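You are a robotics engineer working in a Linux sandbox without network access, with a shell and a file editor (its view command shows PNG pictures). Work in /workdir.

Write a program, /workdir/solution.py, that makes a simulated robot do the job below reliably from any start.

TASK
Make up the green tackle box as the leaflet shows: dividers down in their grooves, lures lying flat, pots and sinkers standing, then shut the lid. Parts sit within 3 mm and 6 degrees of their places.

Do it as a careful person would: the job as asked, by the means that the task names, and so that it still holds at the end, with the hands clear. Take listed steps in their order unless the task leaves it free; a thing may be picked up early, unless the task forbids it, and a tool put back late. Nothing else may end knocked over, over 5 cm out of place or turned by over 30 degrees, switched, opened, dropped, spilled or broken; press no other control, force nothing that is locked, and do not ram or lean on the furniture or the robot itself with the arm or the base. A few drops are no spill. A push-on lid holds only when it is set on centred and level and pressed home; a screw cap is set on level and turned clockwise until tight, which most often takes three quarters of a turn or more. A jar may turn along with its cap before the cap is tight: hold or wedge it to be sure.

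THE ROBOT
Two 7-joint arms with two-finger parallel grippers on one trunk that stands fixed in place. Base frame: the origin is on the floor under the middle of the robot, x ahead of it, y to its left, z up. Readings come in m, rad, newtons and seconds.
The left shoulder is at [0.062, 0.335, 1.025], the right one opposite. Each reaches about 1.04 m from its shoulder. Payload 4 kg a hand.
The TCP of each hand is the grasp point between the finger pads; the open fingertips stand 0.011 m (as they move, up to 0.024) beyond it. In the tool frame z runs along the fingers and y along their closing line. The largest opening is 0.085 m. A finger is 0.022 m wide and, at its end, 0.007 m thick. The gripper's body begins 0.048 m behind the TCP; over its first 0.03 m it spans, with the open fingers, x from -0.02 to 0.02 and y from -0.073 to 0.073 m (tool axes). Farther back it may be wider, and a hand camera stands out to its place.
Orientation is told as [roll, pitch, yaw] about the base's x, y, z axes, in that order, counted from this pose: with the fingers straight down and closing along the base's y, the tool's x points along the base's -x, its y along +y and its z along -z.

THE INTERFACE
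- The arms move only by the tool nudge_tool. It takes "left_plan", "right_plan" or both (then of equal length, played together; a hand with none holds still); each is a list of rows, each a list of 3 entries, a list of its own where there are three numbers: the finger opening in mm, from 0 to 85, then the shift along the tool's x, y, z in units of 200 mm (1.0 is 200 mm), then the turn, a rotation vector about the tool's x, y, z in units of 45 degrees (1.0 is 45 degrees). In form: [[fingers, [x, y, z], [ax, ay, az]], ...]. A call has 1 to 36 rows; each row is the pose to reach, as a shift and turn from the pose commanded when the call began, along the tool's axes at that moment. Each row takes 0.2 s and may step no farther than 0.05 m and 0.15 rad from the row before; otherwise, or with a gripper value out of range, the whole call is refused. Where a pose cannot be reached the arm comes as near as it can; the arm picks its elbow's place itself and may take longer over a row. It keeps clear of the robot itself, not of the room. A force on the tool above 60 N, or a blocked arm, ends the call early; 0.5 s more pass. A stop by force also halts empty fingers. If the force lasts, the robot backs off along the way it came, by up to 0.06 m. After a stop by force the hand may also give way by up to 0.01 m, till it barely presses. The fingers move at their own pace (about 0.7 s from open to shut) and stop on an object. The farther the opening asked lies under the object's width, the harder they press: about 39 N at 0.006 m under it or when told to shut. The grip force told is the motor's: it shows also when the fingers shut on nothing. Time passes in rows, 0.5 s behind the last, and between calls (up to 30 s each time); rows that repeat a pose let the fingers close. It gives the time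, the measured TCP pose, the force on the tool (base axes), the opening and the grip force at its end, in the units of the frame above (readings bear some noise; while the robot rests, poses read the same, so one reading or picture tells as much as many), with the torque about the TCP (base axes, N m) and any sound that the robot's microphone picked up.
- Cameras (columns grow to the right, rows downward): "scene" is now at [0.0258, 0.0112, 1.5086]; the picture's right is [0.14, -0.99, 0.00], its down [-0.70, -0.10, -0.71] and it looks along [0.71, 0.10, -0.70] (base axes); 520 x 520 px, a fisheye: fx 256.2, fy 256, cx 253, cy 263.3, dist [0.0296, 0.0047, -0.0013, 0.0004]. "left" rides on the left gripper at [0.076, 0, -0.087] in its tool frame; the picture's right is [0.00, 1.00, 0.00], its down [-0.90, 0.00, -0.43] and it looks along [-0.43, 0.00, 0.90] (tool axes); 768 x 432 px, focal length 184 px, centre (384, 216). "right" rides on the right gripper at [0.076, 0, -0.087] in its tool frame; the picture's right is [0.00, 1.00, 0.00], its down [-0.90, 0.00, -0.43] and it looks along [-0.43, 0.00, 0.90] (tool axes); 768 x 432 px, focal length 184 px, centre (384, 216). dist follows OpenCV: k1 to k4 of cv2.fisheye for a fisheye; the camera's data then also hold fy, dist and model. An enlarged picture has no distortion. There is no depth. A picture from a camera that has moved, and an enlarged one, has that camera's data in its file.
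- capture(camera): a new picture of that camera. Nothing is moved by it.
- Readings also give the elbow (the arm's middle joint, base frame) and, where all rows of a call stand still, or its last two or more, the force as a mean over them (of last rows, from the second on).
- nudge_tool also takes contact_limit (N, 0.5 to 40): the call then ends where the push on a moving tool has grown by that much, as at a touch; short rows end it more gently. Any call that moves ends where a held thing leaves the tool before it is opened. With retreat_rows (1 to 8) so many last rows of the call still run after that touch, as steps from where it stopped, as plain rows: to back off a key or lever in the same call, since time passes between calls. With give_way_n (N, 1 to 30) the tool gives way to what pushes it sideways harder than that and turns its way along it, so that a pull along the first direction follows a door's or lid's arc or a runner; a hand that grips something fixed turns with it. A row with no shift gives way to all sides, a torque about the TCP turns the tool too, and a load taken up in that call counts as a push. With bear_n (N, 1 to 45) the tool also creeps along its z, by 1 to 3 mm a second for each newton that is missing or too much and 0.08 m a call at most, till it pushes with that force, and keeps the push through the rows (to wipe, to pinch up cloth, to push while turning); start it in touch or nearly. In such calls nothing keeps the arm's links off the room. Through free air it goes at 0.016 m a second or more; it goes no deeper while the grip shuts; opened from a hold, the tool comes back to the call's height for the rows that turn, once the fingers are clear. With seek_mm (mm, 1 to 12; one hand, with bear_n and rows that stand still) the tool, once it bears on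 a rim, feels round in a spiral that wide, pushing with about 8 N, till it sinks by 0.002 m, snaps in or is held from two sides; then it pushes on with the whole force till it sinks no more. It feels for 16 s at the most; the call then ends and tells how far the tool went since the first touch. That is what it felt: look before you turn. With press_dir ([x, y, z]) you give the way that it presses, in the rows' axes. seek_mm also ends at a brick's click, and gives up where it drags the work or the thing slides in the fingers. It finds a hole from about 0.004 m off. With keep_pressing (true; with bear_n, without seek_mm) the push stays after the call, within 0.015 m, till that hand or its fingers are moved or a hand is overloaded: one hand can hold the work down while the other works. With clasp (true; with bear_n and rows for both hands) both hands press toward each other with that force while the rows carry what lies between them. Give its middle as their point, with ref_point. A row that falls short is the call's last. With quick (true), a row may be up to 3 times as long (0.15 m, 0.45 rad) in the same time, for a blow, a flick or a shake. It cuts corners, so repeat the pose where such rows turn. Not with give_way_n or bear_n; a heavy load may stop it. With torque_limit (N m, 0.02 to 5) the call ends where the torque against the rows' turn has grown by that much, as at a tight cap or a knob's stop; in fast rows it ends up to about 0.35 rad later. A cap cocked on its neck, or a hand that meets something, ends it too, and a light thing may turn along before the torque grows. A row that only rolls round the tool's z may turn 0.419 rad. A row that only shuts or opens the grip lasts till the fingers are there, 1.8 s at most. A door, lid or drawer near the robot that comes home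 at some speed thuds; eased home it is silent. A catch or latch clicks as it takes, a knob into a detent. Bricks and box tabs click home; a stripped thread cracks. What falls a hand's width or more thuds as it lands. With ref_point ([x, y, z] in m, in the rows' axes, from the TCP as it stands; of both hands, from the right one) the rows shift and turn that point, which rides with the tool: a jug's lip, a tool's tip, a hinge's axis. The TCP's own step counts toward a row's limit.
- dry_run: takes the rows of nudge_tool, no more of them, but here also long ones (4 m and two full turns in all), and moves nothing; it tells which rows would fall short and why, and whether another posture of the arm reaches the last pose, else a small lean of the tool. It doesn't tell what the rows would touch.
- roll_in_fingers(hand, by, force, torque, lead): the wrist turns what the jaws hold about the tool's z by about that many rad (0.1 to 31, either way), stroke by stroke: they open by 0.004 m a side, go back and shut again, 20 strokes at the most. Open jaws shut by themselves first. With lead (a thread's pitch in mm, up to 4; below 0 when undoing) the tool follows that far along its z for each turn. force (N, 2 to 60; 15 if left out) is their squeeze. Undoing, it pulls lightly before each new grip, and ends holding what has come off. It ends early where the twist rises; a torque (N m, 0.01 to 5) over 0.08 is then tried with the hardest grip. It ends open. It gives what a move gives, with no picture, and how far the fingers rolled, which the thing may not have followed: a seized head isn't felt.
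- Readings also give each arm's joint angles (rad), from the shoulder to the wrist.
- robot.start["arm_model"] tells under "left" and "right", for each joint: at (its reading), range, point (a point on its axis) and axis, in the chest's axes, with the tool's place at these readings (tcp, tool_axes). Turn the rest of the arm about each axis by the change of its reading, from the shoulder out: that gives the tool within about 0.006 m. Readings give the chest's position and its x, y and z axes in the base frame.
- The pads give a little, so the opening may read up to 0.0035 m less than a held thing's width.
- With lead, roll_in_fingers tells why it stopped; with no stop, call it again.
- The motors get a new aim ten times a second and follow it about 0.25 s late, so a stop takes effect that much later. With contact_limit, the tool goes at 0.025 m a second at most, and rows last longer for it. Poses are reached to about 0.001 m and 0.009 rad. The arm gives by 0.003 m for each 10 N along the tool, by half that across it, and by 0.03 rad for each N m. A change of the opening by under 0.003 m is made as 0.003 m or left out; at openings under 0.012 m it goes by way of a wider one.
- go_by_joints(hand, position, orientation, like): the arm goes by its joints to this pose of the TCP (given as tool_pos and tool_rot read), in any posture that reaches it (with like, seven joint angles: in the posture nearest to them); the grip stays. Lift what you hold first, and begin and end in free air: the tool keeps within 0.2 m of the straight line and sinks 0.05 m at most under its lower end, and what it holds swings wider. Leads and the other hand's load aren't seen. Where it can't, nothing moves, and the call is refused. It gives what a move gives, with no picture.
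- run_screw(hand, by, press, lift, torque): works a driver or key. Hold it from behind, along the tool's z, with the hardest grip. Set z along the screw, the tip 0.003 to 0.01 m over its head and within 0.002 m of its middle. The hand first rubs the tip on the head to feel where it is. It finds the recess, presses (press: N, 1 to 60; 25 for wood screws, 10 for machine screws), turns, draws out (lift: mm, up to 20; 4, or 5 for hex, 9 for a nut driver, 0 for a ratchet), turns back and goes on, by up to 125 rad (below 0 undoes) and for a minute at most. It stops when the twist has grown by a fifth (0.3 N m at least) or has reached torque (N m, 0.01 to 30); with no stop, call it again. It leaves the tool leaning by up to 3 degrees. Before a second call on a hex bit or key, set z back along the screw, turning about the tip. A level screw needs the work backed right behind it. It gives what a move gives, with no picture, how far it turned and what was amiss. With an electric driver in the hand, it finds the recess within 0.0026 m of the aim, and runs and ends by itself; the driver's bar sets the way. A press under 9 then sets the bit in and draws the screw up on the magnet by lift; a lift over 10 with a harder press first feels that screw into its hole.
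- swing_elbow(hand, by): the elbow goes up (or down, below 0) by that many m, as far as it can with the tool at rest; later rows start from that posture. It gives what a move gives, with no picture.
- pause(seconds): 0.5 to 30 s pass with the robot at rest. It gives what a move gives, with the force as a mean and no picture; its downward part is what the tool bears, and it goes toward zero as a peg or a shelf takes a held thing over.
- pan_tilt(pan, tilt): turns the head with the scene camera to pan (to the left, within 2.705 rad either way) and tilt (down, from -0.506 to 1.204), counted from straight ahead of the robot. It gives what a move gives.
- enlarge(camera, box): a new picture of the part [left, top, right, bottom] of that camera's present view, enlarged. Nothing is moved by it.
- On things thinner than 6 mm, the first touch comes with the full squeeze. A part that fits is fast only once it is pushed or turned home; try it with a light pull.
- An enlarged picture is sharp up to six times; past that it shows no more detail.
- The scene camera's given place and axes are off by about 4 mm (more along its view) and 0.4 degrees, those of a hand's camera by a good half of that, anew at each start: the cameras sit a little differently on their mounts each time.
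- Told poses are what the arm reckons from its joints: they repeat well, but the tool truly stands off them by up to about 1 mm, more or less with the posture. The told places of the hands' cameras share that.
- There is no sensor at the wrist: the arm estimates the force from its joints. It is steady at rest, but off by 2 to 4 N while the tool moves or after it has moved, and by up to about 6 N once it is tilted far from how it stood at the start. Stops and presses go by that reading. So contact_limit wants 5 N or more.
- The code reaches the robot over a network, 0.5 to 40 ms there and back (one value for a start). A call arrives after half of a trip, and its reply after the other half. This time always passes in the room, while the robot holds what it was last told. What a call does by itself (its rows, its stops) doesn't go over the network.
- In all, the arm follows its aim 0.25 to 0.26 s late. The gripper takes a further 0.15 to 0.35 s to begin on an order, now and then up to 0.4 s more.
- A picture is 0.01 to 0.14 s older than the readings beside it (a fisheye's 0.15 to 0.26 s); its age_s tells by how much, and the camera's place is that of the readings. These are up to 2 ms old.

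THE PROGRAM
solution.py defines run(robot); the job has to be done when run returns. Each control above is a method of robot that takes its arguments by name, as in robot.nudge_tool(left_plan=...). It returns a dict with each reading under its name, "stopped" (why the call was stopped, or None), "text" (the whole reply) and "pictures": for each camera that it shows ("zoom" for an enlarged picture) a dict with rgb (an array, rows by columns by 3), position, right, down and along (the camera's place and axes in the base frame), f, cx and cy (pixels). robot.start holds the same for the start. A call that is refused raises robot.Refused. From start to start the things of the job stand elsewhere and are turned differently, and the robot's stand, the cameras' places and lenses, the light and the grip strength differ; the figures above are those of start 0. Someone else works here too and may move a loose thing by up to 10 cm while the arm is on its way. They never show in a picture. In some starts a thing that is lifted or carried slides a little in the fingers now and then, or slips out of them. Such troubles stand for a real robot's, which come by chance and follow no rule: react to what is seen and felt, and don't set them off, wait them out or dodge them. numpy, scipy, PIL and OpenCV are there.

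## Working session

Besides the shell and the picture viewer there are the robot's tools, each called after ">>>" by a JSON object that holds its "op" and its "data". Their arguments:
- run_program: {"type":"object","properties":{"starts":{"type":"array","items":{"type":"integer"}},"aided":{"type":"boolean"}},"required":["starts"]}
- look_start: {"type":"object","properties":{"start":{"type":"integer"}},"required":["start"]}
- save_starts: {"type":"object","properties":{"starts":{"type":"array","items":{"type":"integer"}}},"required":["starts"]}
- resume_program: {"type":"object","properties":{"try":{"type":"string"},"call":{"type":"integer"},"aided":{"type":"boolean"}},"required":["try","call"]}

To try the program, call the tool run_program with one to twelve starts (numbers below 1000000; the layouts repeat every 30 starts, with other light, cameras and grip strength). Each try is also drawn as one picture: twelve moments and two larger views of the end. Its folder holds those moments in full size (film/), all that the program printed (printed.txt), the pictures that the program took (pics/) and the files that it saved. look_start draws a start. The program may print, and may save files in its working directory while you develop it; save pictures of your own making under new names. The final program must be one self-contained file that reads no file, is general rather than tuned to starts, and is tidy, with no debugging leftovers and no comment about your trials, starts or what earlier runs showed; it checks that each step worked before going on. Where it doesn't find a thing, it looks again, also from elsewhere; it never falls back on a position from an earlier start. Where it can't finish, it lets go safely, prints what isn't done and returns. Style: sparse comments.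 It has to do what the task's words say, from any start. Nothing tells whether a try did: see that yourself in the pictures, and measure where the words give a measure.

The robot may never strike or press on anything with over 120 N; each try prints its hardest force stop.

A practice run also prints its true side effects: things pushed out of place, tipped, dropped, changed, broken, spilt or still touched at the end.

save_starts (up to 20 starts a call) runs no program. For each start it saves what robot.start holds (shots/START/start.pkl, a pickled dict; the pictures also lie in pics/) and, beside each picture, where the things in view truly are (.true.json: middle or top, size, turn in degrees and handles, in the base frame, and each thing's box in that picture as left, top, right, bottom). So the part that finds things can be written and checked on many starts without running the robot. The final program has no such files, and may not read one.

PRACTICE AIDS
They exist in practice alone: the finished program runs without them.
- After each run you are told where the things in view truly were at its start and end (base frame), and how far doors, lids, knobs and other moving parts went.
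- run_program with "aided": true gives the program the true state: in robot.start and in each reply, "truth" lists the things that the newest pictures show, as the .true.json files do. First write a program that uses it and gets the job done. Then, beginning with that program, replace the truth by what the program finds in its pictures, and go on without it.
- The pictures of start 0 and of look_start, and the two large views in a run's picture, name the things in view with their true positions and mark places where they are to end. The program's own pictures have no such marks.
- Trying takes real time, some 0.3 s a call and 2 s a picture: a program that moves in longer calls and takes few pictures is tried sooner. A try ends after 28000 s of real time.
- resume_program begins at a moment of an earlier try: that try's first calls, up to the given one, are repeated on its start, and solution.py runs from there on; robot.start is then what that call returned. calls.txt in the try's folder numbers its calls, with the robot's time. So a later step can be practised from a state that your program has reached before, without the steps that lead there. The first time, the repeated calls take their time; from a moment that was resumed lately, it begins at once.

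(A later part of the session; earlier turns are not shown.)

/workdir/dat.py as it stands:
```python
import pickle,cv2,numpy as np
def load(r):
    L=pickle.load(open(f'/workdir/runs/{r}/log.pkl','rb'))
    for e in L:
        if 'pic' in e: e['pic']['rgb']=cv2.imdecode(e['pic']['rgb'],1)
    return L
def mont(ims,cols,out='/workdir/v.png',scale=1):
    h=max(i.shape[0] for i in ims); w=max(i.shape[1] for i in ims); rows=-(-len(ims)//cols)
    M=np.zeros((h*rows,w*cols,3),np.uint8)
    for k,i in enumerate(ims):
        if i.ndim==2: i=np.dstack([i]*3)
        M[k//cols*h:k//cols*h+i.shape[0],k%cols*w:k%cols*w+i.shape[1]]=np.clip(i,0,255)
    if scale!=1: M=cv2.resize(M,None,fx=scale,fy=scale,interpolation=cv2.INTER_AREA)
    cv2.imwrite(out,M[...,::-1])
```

```bash
cd /workdir && sed -n 1,400p src/f_job.py
```

```text
# ---------------------------------------------------------------- looking about

class Stuck(Exception):
    """The job can't be taken any further."""


class Scout:
    """Moves the hand that is at work about the table, and keeps the world up to date."""

    def __init__(self, robot):
        self.rig, self.world = Rig(robot), World()
        self.planner = Planner(self.rig, self.world)
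        self.hand, self.held, self.exit = "left", None, None
        self.doubts, self.hints, self.tries = [], [], Counter()
        self.box_in_doubt, self.box_measured = False, False

    def tool(self):
        return self.rig.tool(self.hand)

    def load(self):
        return [placed(self.held.T, self.held.kind.body)] if self.held else []

    def travel(self, hand, goal):
        if hand != self.hand:
            self.park()
            self.hand = hand
        if np.abs(goal - self.rig.joints(hand)).max() > 0.01:
            try:
                for q in [goal] if self.world.box is None else self.planner.route(hand, goal, self.load()):
                    self.rig.swing(hand, q)
            except Blocked:
                self.planner.shunned[hand].append(goal)
                raise

    def park(self):
        self.travel(self.hand, np.append(PARKED[:6], np.clip(self.rig.joints(self.hand)[6], -1.6, 1.6)))

    def calibrate(self, hand):
        """Finds the mount of a hand's camera, against other backgrounds if the fingers don't stand out."""
        found = []
        for roll in (np.clip(self.rig.joints(hand)[6], -1.6, 1.6), 0, 1.6, -1.6):
            self.travel(hand, np.append(PARKED[:6], roll))
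            found.append(self.rig.calibrate(hand))
            if found[-1][0] > 0.8:
                break
        quality, self.rig.mounts[hand] = max(found, key=lambda f: f[0])
        if quality < 0.55:
            raise Stuck(f"the {hand} camera doesn't show the fingers")

    def scan(self, camera):
        """A map of the table by the head's camera, or by that of a hand held high over it."""
        tiles = [(np.array([x, y, TABLE]), half) for x, half in ((0.38, 64), (0.72, 56)) for y in (0.36, 0, -0.36)]
        if camera == "scene":
            return Scan([self.rig.overlook(place, half) for place, half in tiles])
        above = pose((0.42, 0.17 if camera == "left" else -0.17, 1.17), DOWN)
        self.travel(camera, self.rig.chains[camera].solve(above[None], 0.0)[0][0])
        scan = Scan([self.rig.look(camera, place + corners((-200, 200), (-210, 210), 0)) for place, _ in tiles])
        scan.cover(scan.views[0].blockers[:10], 3)
        return scan

    def survey(self):
        self.park()
        for camera in ("scene",) + HANDS:
            if self.take_stock(self.scan(camera)) and self.world.rack is not None:
                return
        if self.world.box is None:
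            raise Trouble("the box is not in sight")

    def take_stock(self, scan):
        world = self.world
        if world.front is None:
            world.front, world.wall = scan.table_edges()
        scan.free &= (scan.points[..., 0] > world.front) & (scan.points[..., 1] < world.wall - 0.01)
        world.cards = world.cards or scan.cards()
        scan.free &= scan.points[..., 0] < world.back()
        for card in world.cards:
            scan.cover(placed(card, CARD_BODY), 3)
        box, lid = scan.box(world.box)
        if box is None:
            return False
        if world.box is None:
            world.box, world.lid = box, lid
        if np.any(np.array(apart(box, world.box)) > [0.011, 2.5 * DEG]) or abs(lid - world.lid) > 15 * DEG:
            world.move_box(box)
            world.lid, self.box_in_doubt, self.box_measured = lid, bool(world.packed), False
        scan.cover(placed(box, BOX_OUTSIDE), 3)
        scan.cover(placed(lid_pose(box, lid), LID_OPAQUE), 2)
        rack = scan.rack()
        if rack is not None and (world.rack is None or np.linalg.norm((rack - world.rack)[:3, 3]) > 0.03):
            world.move_rack(None)
            world.rack = rack
            world.loose += [Thing(DIVIDER, rack @ slot) for slot in RACK_SLOTS if world.missing()[DIVIDER] == len(RACK_SLOTS)]
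        if world.rack is not None:
            scan.cover(placed(world.rack, block((-98, 98), (-28, 28), (0, 36))), 3)
        world.loose = [thing for thing in world.loose if thing.sure or world.racked(thing)]
        for thing in world.loose:
            scan.cover(placed(thing.T, thing.kind.body), 9)
        for kind in KINDS:
            world.loose += scan.things(kind, world.missing()[kind], self.doubts)
        return True

    def see(self, thing, reach, spin):
        """Measures a loose thing with the hand's camera; forgets it if it isn't there."""
        world, view = self.world, self.rig.look(self.hand, thing.around(reach + 6 * MM))
        T, thing.quality = refit(thing, [view], reach, spin, [world.screens(thing)])
        if thing.quality < (0.3 if thing.kind.form == "lure" or not thing.upright else 0.4):
            world.loose.remove(thing)
            self.doubts.append(thing)
            self.suspect(thing.place)
            raise Trouble(f"the {thing.kind.name} isn't where it was")
        for other in world.loose if not thing.sure and not world.racked(thing) else ():
            if not other.sure and not world.racked(other) and other is not thing and apart(other.T, T)[0] < 0.1:
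                other.T = shifted(other.T, (T - thing.T)[:3, 3])
        thing.T, thing.sure = T, True
        return view

    def see_roll(self, lure, reach, spin):
        """How far a lure is rolled off its flat. Where its eye doesn't show, that is far."""
        view = self.see(lure, reach, spin)
        roll = find_roll(lure, view)
        roll = -28 * DEG if roll is None else np.clip(roll, -28 * DEG, 28 * DEG)
        lure.rolled = not -11 * DEG < roll < 7 * DEG
        return roll

    def see_box(self, reach, views=None):
        world = self.world
        views = views or [self.rig.look(self.hand, apply(world.box, corners((-130, 130), (-68, 68), RIM)))]
        T, quality = fit(world.box, [(view, BOX_SHAPE) for view in views],
                         shifts(reach, X, Y) + shifts(2 * MM, Z) + turns(6 * reach, Z),
                         [placed(self.tool(), blocks) for blocks in self.load()])
        if quality < 0.35 or abs(T[2, 3] - TABLE) > 5 * MM:
            raise Trouble("the box isn't where it was")
        moved, self.box_measured = self.box_measured and apart(T, world.box)[0] > 6 * MM, True
        world.move_box(T)
        if moved:
            self.box_in_doubt = bool(world.packed)
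            raise Trouble("the box has moved")

    def see_rack(self):
        world = self.world
        view = self.rig.look(self.hand, apply(world.rack, corners((-120, 120), (-45, 45), 16)))
        dividers = [(apply(inverse(world.rack) @ thing.T, cloud), cue)
                    for thing in filter(world.racked, world.loose) for cloud, cue in DIVIDER.shape[:1]]
        T, quality = fit(world.rack, [(view, RACK_SHAPE + dividers)], shifts(18 * MM, X, Y) + turns(5 * DEG, Z))
        world.move_rack(T if quality > 0.3 else None)
        if world.rack is None:
            raise Trouble("the rack isn't where it was")

    def see_lid(self, angles):
        world = self.world
        view = self.rig.look(self.hand, np.vstack([apply(lid_pose(world.box, angle), corners((-130, 130), (-135, 0), 0))
                                                   for angle in angles]))
        angle, quality = find_lid(world.box, [view], angles)
        if quality > 0.25:
            world.lid = angle

    def suspect(self, place):
        """Notes a place where something may have come to lie."""
        self.hints.append(np.append(place[:2], TABLE + 0.01))
        self.box_in_doubt |= self.world.off_box(place) < 0.08

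    def look_round(self, place, region, distance=0.1):
        """Pictures of a region from four sides."""
        hand, postures = self.planner.lookout(place, distance)
        views = []
        for q in postures[::-1] if hand and self.rig.joints(hand)[6] > 0 else postures:
            self.travel(hand, q)
            if self.rig.asked[hand] < 85:
                self.rig.grip(hand, 85)
            views.append(self.rig.look(hand, region))
        return views

    def pick_out(self, views, place):
        """Adds what is missing, as far as the pictures show it; what isn't in a seat gets a closer look."""
        world = self.world

        def credible(thing):
            return sum(other.kind is thing.kind and np.linalg.norm(other.place - thing.place) < 4 * MM for other in self.doubts) < 3

        while found := [thing for kind in world.missing()
                        for thing in list(filter(credible, locate(kind, views, place, 0.17, world)))[:1]]:
            thing = max(found, key=lambda thing: thing.quality)
            if thing.quality < 0.7 or not (thing.upright and (thing.kind is not DIVIDER or world.racked(thing))):
                thing = self.examine(thing, views)
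            if thing:
                world.loose.append(thing)

    def examine(self, thing, views):
        """The thing as it lies by close pictures from all round, or None if it isn't there."""
        close = self.look_round(thing.place, thing.around(0.02), 0.07)
        if not close:
            return thing
        views = (views[-4:] if self.world.veiled(thing.place) else []) + [self.rig.look(self.hand, thing.around(0.13))]
        for again in locate(thing.kind, close + views, thing.place, 0.024, self.world):
            if again.kind is DIVIDER:
                again.T = righted(again, close, [self.world.screens()])
            return again
        self.doubts += [thing] * 3

    def confirm(self, thing):
        """Takes a close look at a thing that the survey didn't show well."""
        self.world.loose.remove(thing)
        thing = self.examine(thing, [])
        if thing is None:
            return self.survey()
        thing.sure = True
        self.world.loose.append(thing)

    def search(self, place):
        views = self.look_round(place, place + corners((-120, 120), (-120, 120), 0))
        if views:
            self.pick_out(views, place)
        for thing in self.world.strays():
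            self.book(thing)

    def inspect(self):
        """Checks every part in the box, and finds what has strayed into it."""
        world = self.world
        middle = apply(world.box, 0.02 * Z)
        views = self.look_round(middle, apply(world.box, corners((-150, 150), (-90, 90), (0, RIM))))
        if not views:
            raise Stuck("the box is out of reach")
        self.see_box(14 * MM, views)
        world.loose = [thing for thing in world.loose if thing not in world.strays()]
        for slot in list(world.packed):
            part = world.unpack(slot)
            screens = [world.screens(part)]
            T, part.quality = refit(part, views, 5 * MM, 6 * DEG, screens, 4 * MM * (part.kind is DIVIDER))
            if part.quality > (0.4 if part.kind.form == "lure" else 0.58):
                part.T = part.T if part.kind.form == "lure" and np.all(np.array(apart(T, part.T)) < [3 * MM, 4 * DEG]) else T
            elif share_in_view(part, views, screens) > 0.3:
                world.loose.remove(part)
                self.hints.append(part.place)
        self.pick_out(views, middle)
        for thing in world.strays():
            self.book(thing)
        self.box_in_doubt = False

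    def book(self, thing):
        """Counts a thing as packed if it sits in a seat; after many tries a near miss has to do."""
        slot, seat = self.world.seating(thing)
        off, askew = apart(seat, thing.T)
        slack = np.interp(self.tries["pack", slot], [2, 5, 9], [2.2, 3, 6]) + (thing.kind is DIVIDER)
        if off < slack * MM and askew < 2 * slack * DEG and not thing.rolled:
            self.world.pack(thing, slot)


# ---------------------------------------------------------------- handling things

class Handler(Scout):
    """Takes things and puts them down, rolls lures flat, draws the box and shuts it."""

    def __init__(self, robot):
        super().__init__(robot)
        self.hold, self.grasp, self.drawn = None, None, np.zeros(3)

    def enter(self, stance):
        self.travel(stance.hand, stance.q)
        self.exit = self.tool()[:3, 3], unit(stance.lift)

    def leave(self):
        if self.exit:
            (place, way), self.exit = self.exit, None
            left = (place - self.tool()[:3, 3]) @ way
            for length, stride in ((min(left, 0.025), 0.008), (left - 0.025, 0.02)):
                if length > MM:
                    self.rig.nudge(self.hand, length * way, stride)

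    def pinch(self, T, stance):
        """Goes in from close by and shuts the fingers on what is at T."""
        rig, hand, hold = self.rig, self.hand, stance.hold
        rig.settle(hand, shifted(T @ hold.tool, 0.3 * stance.lift), 0.6 * MM)
        rig.approach(hand, T @ hold.tool, 0.008)
        rig.settle(hand, T @ hold.tool, 0.5 * MM)
        if not max(hold.width - 4.2, 1.2) < rig.grip(hand, max(0, hold.width - 5.5)) < hold.width + 4:
            rig.grip(hand, stance.opening)
            raise Trouble("the fingers didn't get the hold they were after")

    def take(self, thing, stance):
        """Lifts a thing, unless the close look calls for another plan."""
        thing.T = stance.T
        self.enter(stance)
        self.rig.grip(self.hand, stance.opening)
        if self.world.racked(thing):
            self.see_rack()
        self.see(thing, (8 if thing.sure or self.world.racked(thing) else 22) * MM, 15 * DEG)
        if not self.planner.fits(thing, stance):
            return self.count("look", thing.kind, 12)
        self.rig.approach(self.hand, shifted(thing.T @ stance.hold.tool, 0.35 * stance.lift))
        self.see(thing, 3 * MM, 3 * DEG)
        thing.sure = False
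        self.pinch(thing.T, stance)
        self.world.loose.remove(thing)
        self.held, self.hold = Thing(thing.kind, inverse(self.tool()) @ thing.T), stance.hold
        self.grasp = self.rig.width(self.hand)
        self.leave()

    def count(self, what, which, most):
        self.tries[what, which] += 1
        if self.tries[what, which] > most:
            raise Stuck(f"too many tries to {what}")

    def holding(self):
        return self.held is not None and self.rig.width(self.hand) > self.rig.asked[self.hand] + 1.2

    def put(self, stance):
        rig, world, hand, held = self.rig, self.world, self.hand, self.held
        boxed, local = world.off_box(stance.T[:3, 3]) < 0, inverse(world.box) @ stance.T
        drop = SINKER_DROP * (boxed and held.kind is SINKER)

        def goal(above):
            return shifted(world.box @ local if boxed else stance.T, above * Z) @ inverse(held.T)

        self.enter(stance)
        if boxed:
            self.see_box(14 * MM)
            rig.approach(hand, goal(0.037 - drop))
            self.see_box(2 * MM)
            if abs(rig.width(hand) - self.grasp) > 0.9:
                raise Trouble(f"the {held.kind.name} has shifted in the fingers")
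        rig.settle(hand, goal(0.035 - drop if boxed else 0.016))
        touched = rig.slide(hand, goal(-0.5 * MM if boxed else -3 * MM), 0.008, touch=7)
        short = self.tool()[2, 3] - goal(0)[2, 3]
        if touched and boxed and short > (5 if held.kind is SINKER else 20) * MM:
            self.box_in_doubt = True
            raise Trouble(f"something is in the {held.kind.name}'s way")
        self.box_in_doubt |= boxed and short > 2 * MM
        if not self.holding():
            raise Trouble(f"the {held.kind.name} has slipped")
        thing = Thing(held.kind, goal(-drop) @ held.T, sure=True)
        if held.kind.form == "lure" and thing.T[2, 2] < 0:
            thing.T = thing.T @ held.kind.flip
        self.held = None
        world.loose.append(thing)
        rig.grip(hand, stance.opening)
        self.leave()
        self.verify(thing)

    def carry(self, move):
        self.take(move.thing, move.pick)
        if self.held:
            self.put(move.put)

    def shove(self, thing, stance):
        """Pinches a thing in the box and slides it to its seat."""
        rig, hand = self.rig, stance.hand
        thing.T = stance.T
        self.enter(stance)
        rig.grip(hand, stance.opening)
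        self.see_box(14 * MM)
        rig.approach(hand, shifted(thing.T @ stance.hold.tool, 0.35 * stance.lift))
        self.see_box(2 * MM)
        self.see(thing, 4 * MM, 6 * DEG)
        if self.planner.fits(thing, stance):
            self.pinch(thing.T, stance)
            thing.T = self.world.seating(thing)[1]
            try:
                rig.approach(hand, thing.T @ stance.hold.tool, 3 * MM)
                rig.settle(hand, thing.T @ stance.hold.tool, 0.5 * MM)
            finally:
                rig.grip(hand, stance.opening)
        self.leave()
        self.verify(thing)

    def verify(self, thing):
        """Measures a thing that has just been let go."""
        boxed = self.world.off_box(thing.place) < 0
        if boxed:
            self.see_box(3 * MM)
        (self.see_roll if thing.kind.form == "lure" else self.see)(thing, (6 if boxed else 12) * MM, 12 * DEG)
        self.box_in_doubt |= boxed and thing.kind.round and thing.quality < 0.6
        self.book(thing)

    def set_down(self):
        """Puts the held thing on the table, where it can be taken anew."""
        here, fixed = Thing(self.held.kind, self.tool() @ self.held.T), self.world.obstacles()
        for targets in self.planner.rests(here):
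            stance = self.planner.puts(here.kind, self.hold, targets, fixed).get(self.hand)
            if stance:
                return self.put(stance)
        raise Stuck(f"no room to put the {here.kind.name} down")

    def flatten(self, lure):
        """Rolls a lure onto its flat under the shut fingertips, if need be; tells whether it was."""
        rig, height = self.rig, lure.kind.height
        stance = self.planner.touch(lure.T, fingertips((10, 0, height / MM), (180, 150, 210)), 0, lure)
        if stance is None:
            lure.rolled = False
            return False
        hand = stance.hand

        def tips(above):
            return shifted(lure.T @ stance.hold.tool, above * Z)

        self.enter(stance)
        rig.grip(hand, 0)
        self.see(lure, 14 * MM, 15 * DEG)
        for stroke in range(7):
```

```bash
cd /workdir && sed -n 401,720p src/f_job.py; cat exp/dev.py exp/init.py exp/slip.py lg.sh ed.py
```

```text
            rig.approach(hand, tips(14 * MM))
            roll = self.see_roll(lure, 5 * MM, 4 * DEG)
            if not lure.rolled or stroke == 6:
                break
            rig.settle(hand, tips(8 * MM), 0.6 * MM)
            rig.slide(hand, tips(-5 * MM), 0.003, touch=5)
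            rig.nudge(hand, -0.8 * MM * Z)
            gone = 0
            for _ in range(3):
                way = np.clip(gone + (roll + DEG) * height, -9 * MM, 9 * MM) - gone
                rig.nudge(hand, way * lure.T[:3, 1], 2 * MM)
                lure.T, gone = shifted(lure.T, way / 2 * lure.T[:3, 1]), gone + way
                roll = self.see_roll(lure, 5 * MM, 4 * DEG)
                if abs(roll + DEG) < 1.2 * DEG or abs(gone) > 8.9 * MM:
                    break
            rig.nudge(hand, 4 * MM * Z, MM)
        lure.rolled = False
        self.leave()
        return stroke > 0

    def coax(self, thing, stance, way):
        """Draws a thing along under the shut fingertips, then finds it again."""
        rig, hand, before = self.rig, stance.hand, thing.place
        self.enter(stance)
        rig.grip(hand, 0)
        self.see_box(14 * MM)
        self.see(thing, 5 * MM, 8 * DEG)
        tips = shifted(stance.T @ stance.hold.tool, thing.place - before)
        self.world.loose.remove(thing)
        self.suspect(thing.place + way / 2)
        rig.settle(hand, shifted(tips, 0.025 * Z), 0.6 * MM)
        if rig.slide(hand, shifted(tips, -8 * MM * Z), 4 * MM, touch=5):
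            rig.nudge(hand, way, 3 * MM, touch=12)
        rig.nudge(hand, 5 * MM * Z, 2 * MM)
        self.leave()

    def draw_box(self, by):
        stance = self.planner.touch(self.world.box, wall_holds(), 8)
        if stance is None:
            raise Stuck("the box is out of reach")
        self.enter(stance)
        self.rig.grip(self.hand, stance.opening)
        self.see_box(14 * MM)
        self.rig.approach(self.hand, shifted(self.world.box @ stance.hold.tool, 0.35 * stance.lift))
        self.see_box(2 * MM)
        self.pinch(self.world.box, stance)
        try:
            self.rig.approach(self.hand, shifted(self.tool(), by), 4 * MM)
        finally:
            self.rig.grip(self.hand, stance.opening)
        self.world.move_box(shifted(self.world.box, by))
        self.drawn, self.box_measured = self.drawn + by, False
        self.leave()
        self.survey()

    def lower_lid(self, hand, q, style):
        rig, world = self.rig, self.world
        self.travel(hand, q)
        rig.grip(hand, LID_OPENING)
        self.see_box(14 * MM)
        self.see_lid([world.lid])
        path = lid_path(world.box, world.lid, *style)
        self.exit = self.tool()[:3, 3], Z
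        rig.approach(hand, shifted(path[0], 0.03 * Z))
        rig.approach(hand, path[0], 0.008)
        rig.follow(hand, path[1:])
        rig.nudge(hand, -0.012 * world.box[:3, 1], 2 * MM)
        self.exit = self.tool()[:3, 3] + 0.08 * Z, Z
        self.leave()
        self.see_lid([3 * DEG, world.lid])

    def latch(self):
        """Presses the lid's edge down until it stays there; tells whether it does."""
        stance = self.planner.touch(self.world.box, fingertips((0, -55, 54), range(0, 360, 90)), 0)
        if stance is None:
            raise Stuck("the lid's catch is out of reach")
        self.enter(stance)
        self.rig.grip(self.hand, 0)

        def press(force):
            T = self.world.box @ stance.hold.tool
            self.rig.approach(self.hand, shifted(T, -6 * MM * Z))
            if not self.rig.slide(self.hand, shifted(T, -0.04 * Z), 4 * MM, touch=force):
                raise Trouble("the lid isn't where it was")
            return 54 + (self.tool() - T)[2, 3] / MM

        for force in (14, 22, 31, 40):
            press(force)
            if "click" in self.rig.now["text"] or press(5) < 38.5:
                break
        shut = press(5) < 39
        self.leave()
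        return shut


# ---------------------------------------------------------------- the job

LEEWAY = 0.046


class Job(Handler):
    """Chooses each next step from what is known of the table."""

    def __init__(self, robot):
        super().__init__(robot)
        self.order = list(range(len(LEAFLET)))
        self.places, self.prepared, self.checked, self.shut = [], False, False, False

    def run(self):
        for hand in HANDS:
            self.calibrate(hand)
        upset = True
        while not self.shut:
            try:
                if upset:
                    self.regroup()
                upset = False
                self.step()
            except Trouble as trouble:
                print(f"Looking again: {trouble}")
                self.count("get on", None, 40)
                upset = True

    def regroup(self):
        if self.held:
            self.rig.grip(self.hand, self.rig.asked[self.hand])
            if not self.holding():
                self.held = None
                self.suspect(self.tool()[:3, 3])
        self.checked = False
        self.leave()
        self.survey()

    def step(self):
        world = self.world
        rolled = [thing for thing in world.loose if thing.rolled]
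        vague = [thing for thing in world.loose if not thing.sure and not world.racked(thing)
                 and (thing.quality < 0.6 or not thing.upright or thing.kind is DIVIDER)]
        if not world.missing() and not vague:
            self.hints, self.places = [], []
        if self.held:
            self.set_down()
        elif world.lid < 20 * DEG:
            self.finish()
        elif self.box_in_doubt:
            self.inspect()
        elif vague:
            self.count("make things out", None, 40)
            self.confirm(vague[0])
        elif rolled:
            self.count("flatten", rolled[0].kind, 10)
            self.flatten(rolled[0])
            self.book(rolled[0])
        elif world.strays() and not self.hints:
            self.clear(max(world.strays(), key=lambda thing: thing.place[2]))
        elif world.missing():
            self.hunt()
        elif not self.prepared:
            self.prepare()
        elif world.due():
            self.pack()
        elif np.linalg.norm(self.drawn) > LEEWAY:
            self.draw_box(-self.drawn)
        elif not self.checked:
            self.check()
        else:
            self.count("shut the lid", None, 5)
            way = self.planner.lid_way()
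            self.lower_lid(*way) if way else self.make_room(Planner.lid_way, -X)

    def prepare(self):
        """While the box is empty, draws it a little, if that frees what lies under its lid or brings it into reach."""
        world = self.world
        covered = [thing for thing in world.loose if world.off_box(thing.place) < 0.17 and not self.planner.gets(thing)]
        self.prepared = True
        if covered or not self.planner.reaches_all():
            with contextlib.suppress(Stuck):
                self.make_room(lambda planner: all(map(planner.gets, covered)) and planner.reaches_all(),
                               unit(world.box[:3, 3] - covered[0].place) if covered else -X, LEEWAY)

    def open_slots(self):
        """The slots that may be filled now."""
        stage = next((stage for stage in STAGES if set(stage) - set(self.world.packed)), ())
        return [slot for slot in self.order if slot in stage and slot not in self.world.packed]

    def fill(self, move, slot):
        self.count("pack", slot, 10)
        self.checked = False
        self.carry(move)

    def pack(self):
        world, planner = self.world, self.planner
        for slot in self.open_slots():
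            things = [thing for thing in world.loose if thing.kind is LEAFLET[slot][0]]
            if planner.reaches(slot):
                move = cheapest(planner.pack(thing, slot) for thing in things)
                if move:
                    return self.fill(move, slot)
                move = next(filter(None, map(planner.relay, things)), None) if self.tries["relay", slot] < 6 else None
                if move:
                    self.count("relay", slot, 6)
                    return self.carry(move)
            self.order.append(self.order.pop(self.order.index(slot)))
        if planner.reaches(slot):
            self.make_room(lambda planner: planner.pack(things[0], slot) or planner.relay(things[0]),
                           unit(world.box[:3, 3] - things[0].place))
        else:
            self.make_room(lambda planner: planner.reaches(slot), -X)

    def make_room(self, helps, toward, most=0.15):
        """Draws the box to a place where the next step can be done."""
        self.count("make room", None, 6)
        for T in self.planner.box_places(toward, most):
            if helps(self.planner.supposing(box=T)):
                return self.draw_box((T - self.world.box)[:3, 3])
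        raise Stuck("the next step is out of reach")

    def clear(self, stray):
        """Moves a stray to its seat or out of the box; what keeps the fingers from it comes out first."""
        world, planner = self.world, self.planner
        slot, seat = world.seating(stray)
        off, askew = apart(seat, stray.T)
        near = stray.upright and stray.kind is not DIVIDER and off < 0.024 and askew < 40 * DEG and not hidden(
            apply(seat, stray.kind.middle), stray.place[None], world.parts(stray))[0]
        self.checked = False
        if near and stray.kind.form == "lure" and stray.rolled is None:
            self.flatten(stray)
            return self.book(stray)
        stance = near and self.tries["pack", slot] < 6 and planner.shove(stray, seat)
        if stance:
            self.count("pack", slot, 10)
            return self.shove(stray, stance)
        move = (near or slot in self.open_slots()) and planner.pack(stray, slot)
        if move:
            return self.fill(move, slot)
        self.count("clear the box", None, 40)
        self.box_in_doubt = True
        move = next(filter(None, map(planner.relay, [stray] + [thing for thing in world.strays() if thing is not stray])), None)
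        if move:
            return self.carry(move)
        by = (seat - stray.T)[:3, 3] * [1, 1, 0] if near else world.to_open(stray)
        stroke = np.linalg.norm(by) > 2 * MM and self.tries["coax", stray.kind] % 6 < 5 and planner.stroke(stray, by)
        self.tries["coax", stray.kind] += 1
        if stroke:
            return self.coax(stray, *stroke)
        row = np.sign(apply(inverse(world.box), stray.place)[1])
        for slot in sorted(world.packed, key=lambda slot: np.linalg.norm(world.part(slot).place - stray.place) + (LEAFLET[slot][1] != row)):
            part = world.unpack(slot)
            move = planner.relay(part) if np.linalg.norm(part.place - stray.place) < 0.08 else None
            if move:
                return self.carry(move)
            self.book(part)
        if not self.tries["coax", stray.kind] % 6 == 0:
            raise Stuck(f"the {stray.kind.name} can't be got out of the box")

    def hunt(self):
        """Looks for what is missing: where it was lost, in and behind the box, in the rack, then all over."""
        world = self.world
        if self.hints:
            self.places.insert(0, self.hints.pop())
        if not self.places:
            self.count("find everything", None, 3)
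            self.box_in_doubt, self.doubts = True, []
            self.places = [*([world.rack[:3, 3]] if world.rack is not None and world.missing()[DIVIDER] else []),
                           *apply(world.box, corners((-70, 70), 170, 10)),
                           *grid(np.arange(world.front + 0.09, 0.8, 0.19), np.arange(world.wall - 0.1, -0.65, -0.2), [TABLE + 0.01])]
        else:
            self.search(self.places.pop(0))

    def check(self):
        """The last look into the box, with a close one at each lure."""
        self.count("check", None, 12)
        self.inspect()
        self.checked = not self.world.due()
        for slot in [slot for slot in self.world.packed if LEAFLET[slot][0].form == "lure"] * self.checked:
            lure = self.world.unpack(slot)
            if self.flatten(lure) and self.tries["check", None] < 5:
                self.checked = False
            self.see_box(3 * MM)
            self.book(lure)

    def finish(self):
        if self.world.due():
            raise Stuck("the lid has fallen shut")
        self.count("latch the lid", None, 3)
        self.shut = self.latch()

    def withdraw(self):
        """Lets go of whatever is held, low over the table, and takes the hands away."""
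        for action in (self.leave, lambda: self.held and self.set_down(), self.leave, self.park):
            try:
                action()
            except (Trouble, Stuck) as trouble:
                print(f"While withdrawing: {trouble}")


def run(robot):
    job = Job(robot)
    try:
        job.run()
    except (Stuck, Trouble) as reason:
        left = [LEAFLET[slot][0].name for slot in job.world.due()] + ["shutting the lid"]
        print(f"Stopped: {reason}. Not done: {', '.join(left)}.")
    job.withdraw()
    if job.shut:
        print("The tackle box is made up and shut.")


import pickle, inspect, traceback, time
LOG = []
class Spy:
    """dev only: keeps pictures with readings and truth"""
    def __init__(s, robot):
        s.r = robot; s.start = robot.start; s.Refused = robot.Refused; s.last = robot.start; s.tag = ''; s.truth = robot.start.get('truth'); s.n = 0
        if not all(h in s.start['pictures'] for h in HANDS):
            s.start = dict(s.start, pictures={h: robot.capture(camera=h)['pictures'][h] for h in HANDS})
    def __getattr__(s, name):
        def call(**kw):
            r = getattr(s.r, name)(**kw); s.n += 1
            if r.get('truth'): s.truth = r['truth']
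            if name in ('enlarge', 'capture'):
                p = dict(list(r['pictures'].values())[0]); p['rgb'] = cv2.imencode('.png', p['rgb'])[1] if 'look_round' in str([f.function for f in inspect.stack(0)[:4]]) else cv2.imencode('.jpg', p['rgb'],[1,95])[1]
                f = sys._getframe(1); chain = []
                while f and len(chain) < 4: chain.append(f.f_code.co_name); f = f.f_back
                LOG.append(dict(pic=p, cam=kw['camera'], tag=s.tag, by=chain[1:], n=s.n, read={k: v for k, v in s.last.items() if k not in ('pictures', 'text', 'truth', 'arm_model')}, truth=r.get('truth')))
            else:
                s.last = r
                extra = [l for l in r['text'].split('\n') if not l.startswith(('stops so far','t:', 'left', 'right', 'chest', 'head', 'truth'))]
                if extra: print('   [%d %.0fs] %s' % (s.n, r['t'], ' | '.join(extra).replace('the force on the tool changed by as much as was asked','touch').split('; the commanded')[0][:140]))
            return r
        return call
    def save(s): pickle.dump(LOG, open('log.pkl', 'wb'))
    def things(s, name): return [t for t in s.truth if name in t['name']]
import sys

_fit=fit
def fit(T, sights, moves, blockers=()):
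    r=_fit(T, sights, moves, blockers)
    if LOG and LOG[-1].get('cam','scene')!='scene' and len(sights)==1:
        LOG[-1].setdefault('fits',[]).append(dict(T0=T,T=r[0],q=r[1],camera=sights[0][0].camera,blockers=[np.float32(b) for b in blockers],shape=[k.name for k in KINDS if k.shape is sights[0][1]] or sights[0][1]))
    return r

_print=print; _out=open('log.txt','w')
def print(*a): _print(*a,file=_out,flush=True)


def report(robot, job):
    robot.capture(camera='scene'); tr=robot.truth
    if not tr: return
    t=[t for t in tr if t['name'].endswith('tackle box')][0]
    B=job.world.box.copy(); B[:3,3]=[*t['centre'][:2],TABLE]
    out=[]
    for u in tr:
        p=apply(inverse(B),u['centre'])/MM
        if not any(k.name in u['name'] for k in KINDS) or 'holder' in u['name']: continue
        e=min([(p[:2]-[groove(n),r*ROW] for k,r,n in LEAFLET if k.name in u['name'])][0],key=np.linalg.norm)
        out.append(f"{u['name'].split()[1][:5]} {e[0]:.0f},{e[1]:.0f},z{p[2]:.0f},t{u['tilt']}"+(f",y{(u['yaw']-t['yaw']+90)%180-90:.0f}" if 'lure' in u['name'] else ''))
    print('END',' | '.join(out))

def brief(a,job):
    w=job.world
    if isinstance(a,Thing): return f"{a.kind.name}@{np.round(a.place,3)}"+(f" box{np.round(apply(inverse(w.box),a.place)/MM)}" if w.off_box(a.place)<0.03 else '')+('' if a.upright else f' tilt{np.arccos(np.clip(a.T[2,2],-1,1))/DEG:.0f}')
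    if isinstance(a,Stance): return f"{a.hand} p{a.price:.1f} w{a.hold.width} o{a.opening} lean{np.arccos(-(a.T@a.hold.tool)[2,2].clip(-1,1))/DEG:.0f}"
    if isinstance(a,np.ndarray) and a.size<4: return str(np.round(a,3))
    if isinstance(a,(int,str)): return str(a)
    return ''
def trace(cls,name,after=None):
    f=getattr(cls,name)
    def g(self,*a,**k):
        spy=self.rig.robot
        if not after: print(f"[{spy.n} {spy.last['t']:.0f}s] {name}",*[brief(x,self) for x in a])
        if name in('take','flatten'): spy.tag=a[0].kind.name
        r=f(self,*a,**k)
        if after: after(self,r,*a)
        return r
    setattr(cls,name,g)
for n in 'survey confirm search inspect take put set_down coax shove prepare flatten draw_box lower_lid latch make_room clear check withdraw'.split(): trace(Job,n)
def truth_of(job,kind,place):
    c=[t for t in job.rig.robot.truth or [] if kind.name in t['name'] and 'holder' not in t['name']]
    return min(c,key=lambda t:np.linalg.norm(place-t['centre']),default=None)
def a_see(job,r,thing,*a):
    t=truth_of(job,thing.kind,thing.place)
    print(f"      see q{thing.quality:.2f}",*([np.round((thing.place-t['centre'])[:2]/MM,1),f"t{t['tilt']}"] if t else []))
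trace(Job,'see',a_see)
trace(Job,'see_roll',lambda job,r,*a:print(f'      roll {r/DEG:.1f}'))
def a_book(job,r,thing):
    w=job.world; s=min([s for s in range(15) if LEAFLET[s][0] is thing.kind],key=lambda s:apart(w.seat(s),thing.T)[0]); D=inverse(w.seat(s))@thing.T
    if w.off_box(thing.place)<0: print('      book',s,np.round(D[:3,3]/MM,1),round(np.arcsin(D[1,0])/DEG,1)*(not thing.kind.round),f'q{thing.quality:.2f}','LOOSE' if thing in w.loose else '')
trace(Job,'book',a_book)
def a_survey(job,r):
    w=job.world
    if not any('world0' in e for e in LOG): LOG.append(dict(world0=dict(front=w.front,wall=w.wall,box=w.box,lid=w.lid,rack=w.rack,cards=w.cards,loose=[(t.kind.name,t.T) for t in w.loose])))
trace(Job,'survey',a_survey)
trace(Job,'take_stock',lambda job,r,*a:print('      stock',r,'missing',[k.name for k in job.world.missing().elements()],'lid',job.world.lid and round(job.world.lid/DEG),' '.join(f'{t.kind.name[:3]}{t.quality:.2f}' for t in job.world.loose if t.kind is not DIVIDER)))
_look_round=Job.look_round
def look_round(self,place,region,*a):
    v=_look_round(self,place,region,*a); w=self.world
    LOG.append(dict(round=[(x.camera,x.blockers) for x in v],place=place,truth=self.rig.robot.truth,tag='round',world=dict(front=w.front,wall=w.wall,box=w.box,lid=w.lid,rack=w.rack,cards=w.cards,packed=dict(w.packed),loose=[(t.kind.name,t.T,t.sure) for t in w.loose])))
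    return v
Job.look_round=look_round
_locate=locate
def locate(kind,views,place,reach,world):
    t=time.time(); F=_locate(kind,views,place,reach,world)
    for r in F[:1]:
        u=truth_of(JOBS[-1],kind,r.place)
        print('      locate',kind.name,np.round(apply(inverse(world.box),r.place)/MM),f't{r.tilt/DEG:.0f} q{r.quality:.2f}',*(['err',np.round((r.place-u['centre'])/MM),f"t{u['tilt']}"] if u else []),f'{time.time()-t:.1f}s')
    if not F: print('      locate',kind.name,'-')
    return F
JOBS=[]
_init=Job.__init__
def init(self,robot): _init(self,robot); JOBS.append(self)
Job.__init__=init
_step=Job.step
def step(self):
    if self.rig.robot.last['t']>TMAX: raise Stuck('dev time limit')
    return _step(self)
Job.step=step; TMAX=1400
_cal=Rig.calibrate
def cal(self,h):
    r=_cal(self,h); print('cal',h,round(r[0],2),(r[1][:3,3]/MM).round(1)); return r
Rig.calibrate=cal
_run=run
def run(robot):
    robot=Spy(robot)
    try:
        main(robot); report(robot,JOBS[-1])
    except Exception:
        print(traceback.format_exc())
    robot.save()
main=_run
def init_from_truth(robot):
    job=Job(robot)
    for h in HANDS: job.calibrate(h)
    job.survey(); robot.capture(camera='scene'); w=job.world; w.loose=[t for t in w.loose if not w.racked(t) and w.off_box(t.place)>0 and t.quality>0.6]
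    t=[t for t in robot.truth if t['name'].endswith('tackle box')][0]; w.box[:2,3]=t['centre'][:2]
    for s,(k,r,n) in enumerate(LEAFLET):
        if any(k.name in u['name'] and np.linalg.norm(u['centre'][:2]-w.seat(s)[:2,3])<0.008 for u in robot.truth):
            w.packed[s]=inverse(w.box)@w.seat(s)
            if k.form=='lure':
                u=robot.things(k.name)[0]
                if np.cos(u['yaw']*DEG-yaw_of(w.box))<0: w.packed[s]=w.packed[s]@pose(rot=turn(Z*np.pi))
    job.prepared=True; print('packed',sorted(w.packed)); return job
def _run_rest(job):
    upset=False
    while not job.shut:
        try:
            if upset: job.regroup()
            upset=False; job.step()
        except Trouble as e: print('Looking again',e); job.count('x',None,6); upset=True
    job.withdraw()

# dev only: lets go of parts on purpose, to practise the recoveries
import os
RATE=0.22
_put=Job.put; _rnd=None; _dropped=set()
def put(self,stance):
    global _rnd
    w=self.world
    if _rnd is None: _rnd=np.random.default_rng(int(abs(w.box[0,3])*1e7)+SEED)
    key=(self.held.kind.name,len(w.packed))
    if w.off_box(stance.T[:3,3])<0 and key not in _dropped and _rnd.uniform()<RATE and len(_dropped)<3:
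        _dropped.add(key)
        if _rnd.uniform()<0.6:
            self.enter(stance); self.rig.nudge(self.hand,np.r_[_rnd.normal(size=2)*5,-_rnd.uniform(0,25)]*MM); where='box'
        else: where='table'; self.rig.nudge(self.hand,np.r_[_rnd.normal(size=2)*15,20]*MM)
        print('DROP',self.held.kind.name,where); a=self.rig.asked[self.hand]
        self.rig.grip(self.hand,self.rig.width(self.hand)+8); self.rig.grip(self.hand,a)
        raise Trouble('practice drop')
    return _put(self,stance)
Job.put=put
SEED=0
# brief log: lg.sh RUN [from] : drops routine lines
grep -vE "^      (see q0\.[6-9]|roll -?[0-4]\.|stock True missing \[\])|^cal |touch$" runs/$1/log.txt | awk '/^      book/ && !/LOOSE/ {next} {print}' | sed -E 's/@\[[^]]*\]//; s/ +/ /g; s/ p[0-9.]+ w[0-9.]+ o[0-9.]+//' | cut -c1-${W:-170}
def sub(p,*pairs):
    s=open(p).read()
    for a,b in pairs:
        if isinstance(a,tuple):
            i=s.index(a[0]); j=s.index(a[1],i); s=s[:i]+b+s[j:]
        else:
            assert s.count(a)==1,(p,a,s.count(a)); s=s.replace(a,b)
    open(p,'w').write(s)
```

```bash
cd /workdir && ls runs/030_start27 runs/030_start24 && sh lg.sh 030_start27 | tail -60
```

```text
runs/030_start24:
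calls.txt
film
film.png
log.pkl
log.txt
pics
printed.txt
solution.py

runs/030_start27:
calls.txt
film
film.png
log.pkl
log.txt
pics
printed.txt
solution.py
[11 14s] survey
[20 18s] prepare
[20 18s] take divider left lean0
[35 50s] put left p-0.1 w2.5 o9.0 lean0
[50 65s] take divider left lean0
[62 79s] put left p-0.1 w2.5 o9.0 lean0
[76 92s] take divider left lean0
 [91 108s] stopped in row 4 (left hand): the held thing left the tool
Looking again: stopped in row 4 (left hand): the held thing left the tool; the commanded pose is now the measured one
[92 109s] survey
 stock True missing ['divider'] lid 126 whi0.94 ora0.88 gre0.86 red0.88 yel0.84 blu0.87 sin0.85 sin0.81 sin0.73
[99 112s] search [0.466 0.36 0.75 ]
 locate divider [281. 70. 21.] t0 q0.85 err [-1. 0. -0.] t0 1.9s
[108 140s] take divider left lean0
[120 161s] put left lean0
[131 172s] take divider left lean0
[148 188s] put left lean0
[163 203s] take divider left lean0
[174 216s] put left p-0.1 w2.5 o9.0 lean0
[189 230s] take divider left lean0
[205 246s] put left p-0.1 w2.5 o9.0 lean0
[221 261s] take orange crank left p-0.5 w24 o41 lean0
[235 278s] put left lean0
[247 289s] take white popper left p-0.5 w22 o39 lean0
[261 308s] put left lean0
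[276 326s] take green minnow left p-0.4 w20 o37 lean0
[288 346s] put left lean0
[301 363s] take yellow shot pot right p-0.5 w28 o45 lean0
[321 390s] put right lean0
[336 403s] take blue swivel pot right lean45
[354 431s] put right lean45
[366 450s] take blue swivel pot right p-0.4 w28 o45 lean0
[376 465s] put right lean0
[391 480s] take red bead pot right p-0.5 w28 o45 lean0
[404 495s] put right lean0
[419 508s] take sinker right lean45
[430 525s] put right lean45
[447 546s] take sinker right lean45
[462 568s] put right lean45
[478 591s] take sinker right lean45
[491 611s] put right lean45
[508 634s] check
[508 634s] inspect
[518 660s] flatten orange crank box[-12. -29. 12.]
[526 679s] flatten white popper box[ 72. -29. 12.]
 see q0.51 [-0.5 8.6] t3
 see q0.43 [2.3 7.7] t3
 roll -28.0
Looking again: the arm falls short
[539 698s] survey
Stopped: the lid has fallen shut. Not done: white popper, shutting the lid.
[546 703s] withdraw
END divid -1,-1,z19,t0 | divid -24,1,z19,t0 | divid 0,0,z19,t0 | divid 1,-1,z19,t0 | divid -24,-1,z19,t0 | divid 1,-0,z19,t0 | minno 144,-61,z12,t3,y-1 | poppe -143,60,z1
```

```bash
cd /workdir && sh lg.sh 030_start24 | head -150; cat t50.py t0.py t33.py
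```

```text
[11 14s] survey
[20 18s] prepare
[20 18s] make_room [ 0.493 -0.858 -0.146] 
[20 18s] take divider left lean0
[39 51s] put left lean0
[55 69s] take divider left lean0
[68 87s] put left lean0
[80 103s] take divider left lean12
[94 121s] put left lean12
[109 139s] take divider left lean30
 [111 147s] stopped (left hand): the force on the tool passed its limit at 61 N (the readings are from after the stop)
Looking again: stopped (left hand): the force on the tool passed its limit at 61 N (the readings are from after the stop); the commanded pose is now the measured one
[111 147s] survey
[119 152s] take divider left lean30
[131 172s] put left lean30
[143 188s] take divider right p-0.3 w2.5 o19.5 lean0
[155 209s] put right lean0
[170 225s] take divider left lean15
[186 252s] put left p-0.3 w55 o64 lean15
[195 267s] take divider right p-0.2 w2.5 o19.5 lean0
[207 287s] put right p-0.1 w2.5 o9.0 lean0
[218 302s] make_room [ 0.47 -0.87 -0.15]
[218 302s] draw_box [ 0.022 -0.038 0. ]
[236 328s] survey
[243 331s] take divider right lean40
[264 358s] put right lean40
[277 377s] take orange crank left p-0.4 w24 o41 lean0
[293 402s] put left lean0
[305 419s] take white popper left lean15
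[316 439s] put left p-0.1 w22 o31 lean15
[327 458s] take white popper left p-0.5 w22 o39 lean0
 [339 472s] stopped in row 3 (left hand): the held thing left the tool
Looking again: stopped in row 3 (left hand): the held thing left the tool; the commanded pose is now the measured one
[340 472s] survey
[347 475s] take white popper left p-0.1 w22 o39 lean0
[362 496s] put left lean0
 roll 5.5
[379 513s] take green minnow left p-0.5 w20 o37 lean0
[394 530s] put left lean0
[407 546s] take yellow shot pot right p-0.3 w28 o45 lean0
[418 563s] put right lean0
[433 578s] take blue swivel pot box[-10. -85. 14.] right lean0
[449 597s] put right lean0
[464 612s] take red bead pot left p-0.5 w28 o45 lean0
[475 629s] put left lean0
[490 644s] take sinker right lean45
[501 664s] put right lean45
[517 686s] make_room [-1. -0. -0.]
Stopped: the next step is out of reach. Not done: sinker, sinker, shutting the lid.
[517 686s] withdraw
END divid -0,1,z19,t0 | divid 0,-1,z19,t0 | divid -0,1,z19,t0 | divid -1,-0,z19,t0 | divid 0,0,z19,t0 | divid -1,1,z19,t0 | minno 1,0,z12,t3,y1 | poppe -1,1,z12,t172,y0 |
from t33 import *
def world0(run):
    d=[e for e in pickle.load(open(f'runs/{run}/log.pkl','rb')) if 'world0' in e][0]['world0']; w=World()
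    for k in 'front wall box lid rack cards'.split(): setattr(w,k,d[k])
    w.loose=[Thing([k for k in KINDS if k.name==n][0],T) for n,T in d['loose']]; return w
if __name__=='__main__':
    w=world0('030_start24'); P=Planner(FakeRig(),w)
    print(w.front,w.wall,w.box[:2,3],yaw_of(w.box)/DEG,w.lid/DEG,[(c[:2,3].round(2),round(yaw_of(c)/DEG)) for c in w.cards])
    print([(t.kind.name,t.place.round(3)) for t in w.loose if not P.gets(t)],[s for s in range(15) if not P.ahead(s).reaches(s)])
    cov=[t for t in w.loose if not P.gets(t)]
    for T in P.box_places(unit(w.box[:3,3]-cov[0].place),0.046):
        Q=P.supposing(box=T); print((T-w.box)[:2,3].round(3),[Q.gets(t) for t in cov],[s for s in range(15) if not Q.ahead(s).reaches(s)],bool(Q.lid_way()))
import sys,glob,os,time
for p in sorted(glob.glob('/workdir/src/[a-z]*.py')): exec(compile(open(p).read(),p,'exec'))
from dat import *
import geo
def draw(view,items,blockers=(),im=None,k=1):
    im=cv2.resize(view.rgb,None,fx=k,fy=k,interpolation=cv2.INTER_CUBIC) if im is None else im
    for T,shape in items:
        P,N,_=outline(T,shape,view,blockers)
        for u in (view.project(P)+0.5)*k-0.5: cv2.circle(im,(int(u[0]*16),int(u[1]*16)),14,(255,0,255),-1,cv2.LINE_AA,4)
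    return im
def crop(view,im,P,k=1,pad=20):
    u=view.project(np.array(P).reshape(-1,3))*k; a=np.maximum(u.min(0)-pad,0).astype(int); b=(u.max(0)+pad).astype(int)
    return im[a[1]:b[1],a[0]:b[0]]
def tbox(truth):
    t=[t for t in truth if 'tackle' in t['name']][0]; return flat_pose(*t['centre'][:2],t['yaw']*DEG)
def diff(T,T0):
    D=inverse(T0)@T; return np.r_[D[:3,3]/MM,Rotation.from_matrix(D[:3,:3]).as_rotvec()/DEG].round(2)
np.set_printoptions(suppress=True,linewidth=200)
def toolpose(read,h): return pose(read[h+'_tool_pos'],Rotation.from_euler('xyz',read[h+'_tool_rot']).as_matrix()@DOWN)
def rectify(view,T,us,vs,k=10,step=2):
    # plane z=0 of T, mm grid
    U=np.arange(us[0],us[1],1/k); V=np.arange(vs[0],vs[1],1/k)
    P=apply(T,grid(V,U,[0])[:,[1,0,2]]*MM).reshape(len(V),len(U),3)
    im=cv2.remap(view.rgb,view.project(P).astype(np.float32),None,cv2.INTER_CUBIC)
    im=(255*(im/255.)**0.6).astype(np.uint8)
    for u in range(int(np.ceil(us[0]/step))*step,us[1],step):
        for v in range(int(np.ceil(vs[0]/step))*step,vs[1],step):
            cv2.circle(im,(int((u-us[0])*k),int((v-vs[0])*k)),1 if (u%10 or v%10) else 3,(255,0,0),-1)
    for u in range(int(np.ceil(us[0]/10))*10,us[1],10): cv2.putText(im,str(u),(int((u-us[0])*k),12),0,0.45,(0,0,255),1)
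    for v in range(int(np.ceil(vs[0]/10))*10,vs[1],10): cv2.putText(im,str(v),(0,int((v-vs[0])*k)),0,0.45,(0,0,255),1)
    return im
from t0 import *
class FakeRig:
    def __init__(s):
        st=pickle.load(open('shots/0/start.pkl','rb')); s.chains={h:Chain(st,h) for h in HANDS}; s.q={h:PARKED.copy() for h in HANDS}
    def joints(s,h): return s.q[h]
    def width(s,h): return 20
def surveyed(run):
    L=[e for e in load(run) if 'pic' in e and e['cam']=='scene'][1:7]
    S=Scout.__new__(Scout); S.world=World(); S.doubts=[]; S.take_stock(Scan([View(e['pic']) for e in L])); return S.world
if __name__=='__main__':
    w=surveyed('027_start24'); rig=FakeRig(); P=Planner(rig,w)
    print(w.front,w.wall,w.box[:2,3],yaw_of(w.box)/DEG,[(c[:2,3].round(2),round(yaw_of(c)/DEG)) for c in w.cards])
    for s in range(3): w.packed[s]=inverse(w.box)@w.seat(s)
    th=min(w.loose,key=lambda t:np.linalg.norm(t.place-[0.399,0.258,0.761]))
    for s in (3,4,5):
        m=P.pack(th,s); print(s,w.seat(s)[:2,3],m and (m.price,m.pick.hand,m.pick.q.round(2),m.put.q.round(2)))
    m=P.pack(th,3); ch=rig.chains['right']
    for q in (PARKED,m.pick.q):
        T,l=ch.links(q); b=np.concatenate([l,placed(T,gripper(20))],1); print(T[0,:3,3].round(2),clearance(b,w.blocks()),clearance(b,P.other_arm('right'),0.2))
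    print(rig.chains['left'].links(PARKED)[0][0,:3,3])
    for s in np.linspace(0,1,11):
        T,l=ch.links(PARKED+s*(m.pick.q-PARKED)); b=np.concatenate([l,placed(T,gripper(20))],1); print(T[0,:3,3].round(2),clearance(b,w.blocks()),clearance(b,P.other_arm('right'),0.2))
```

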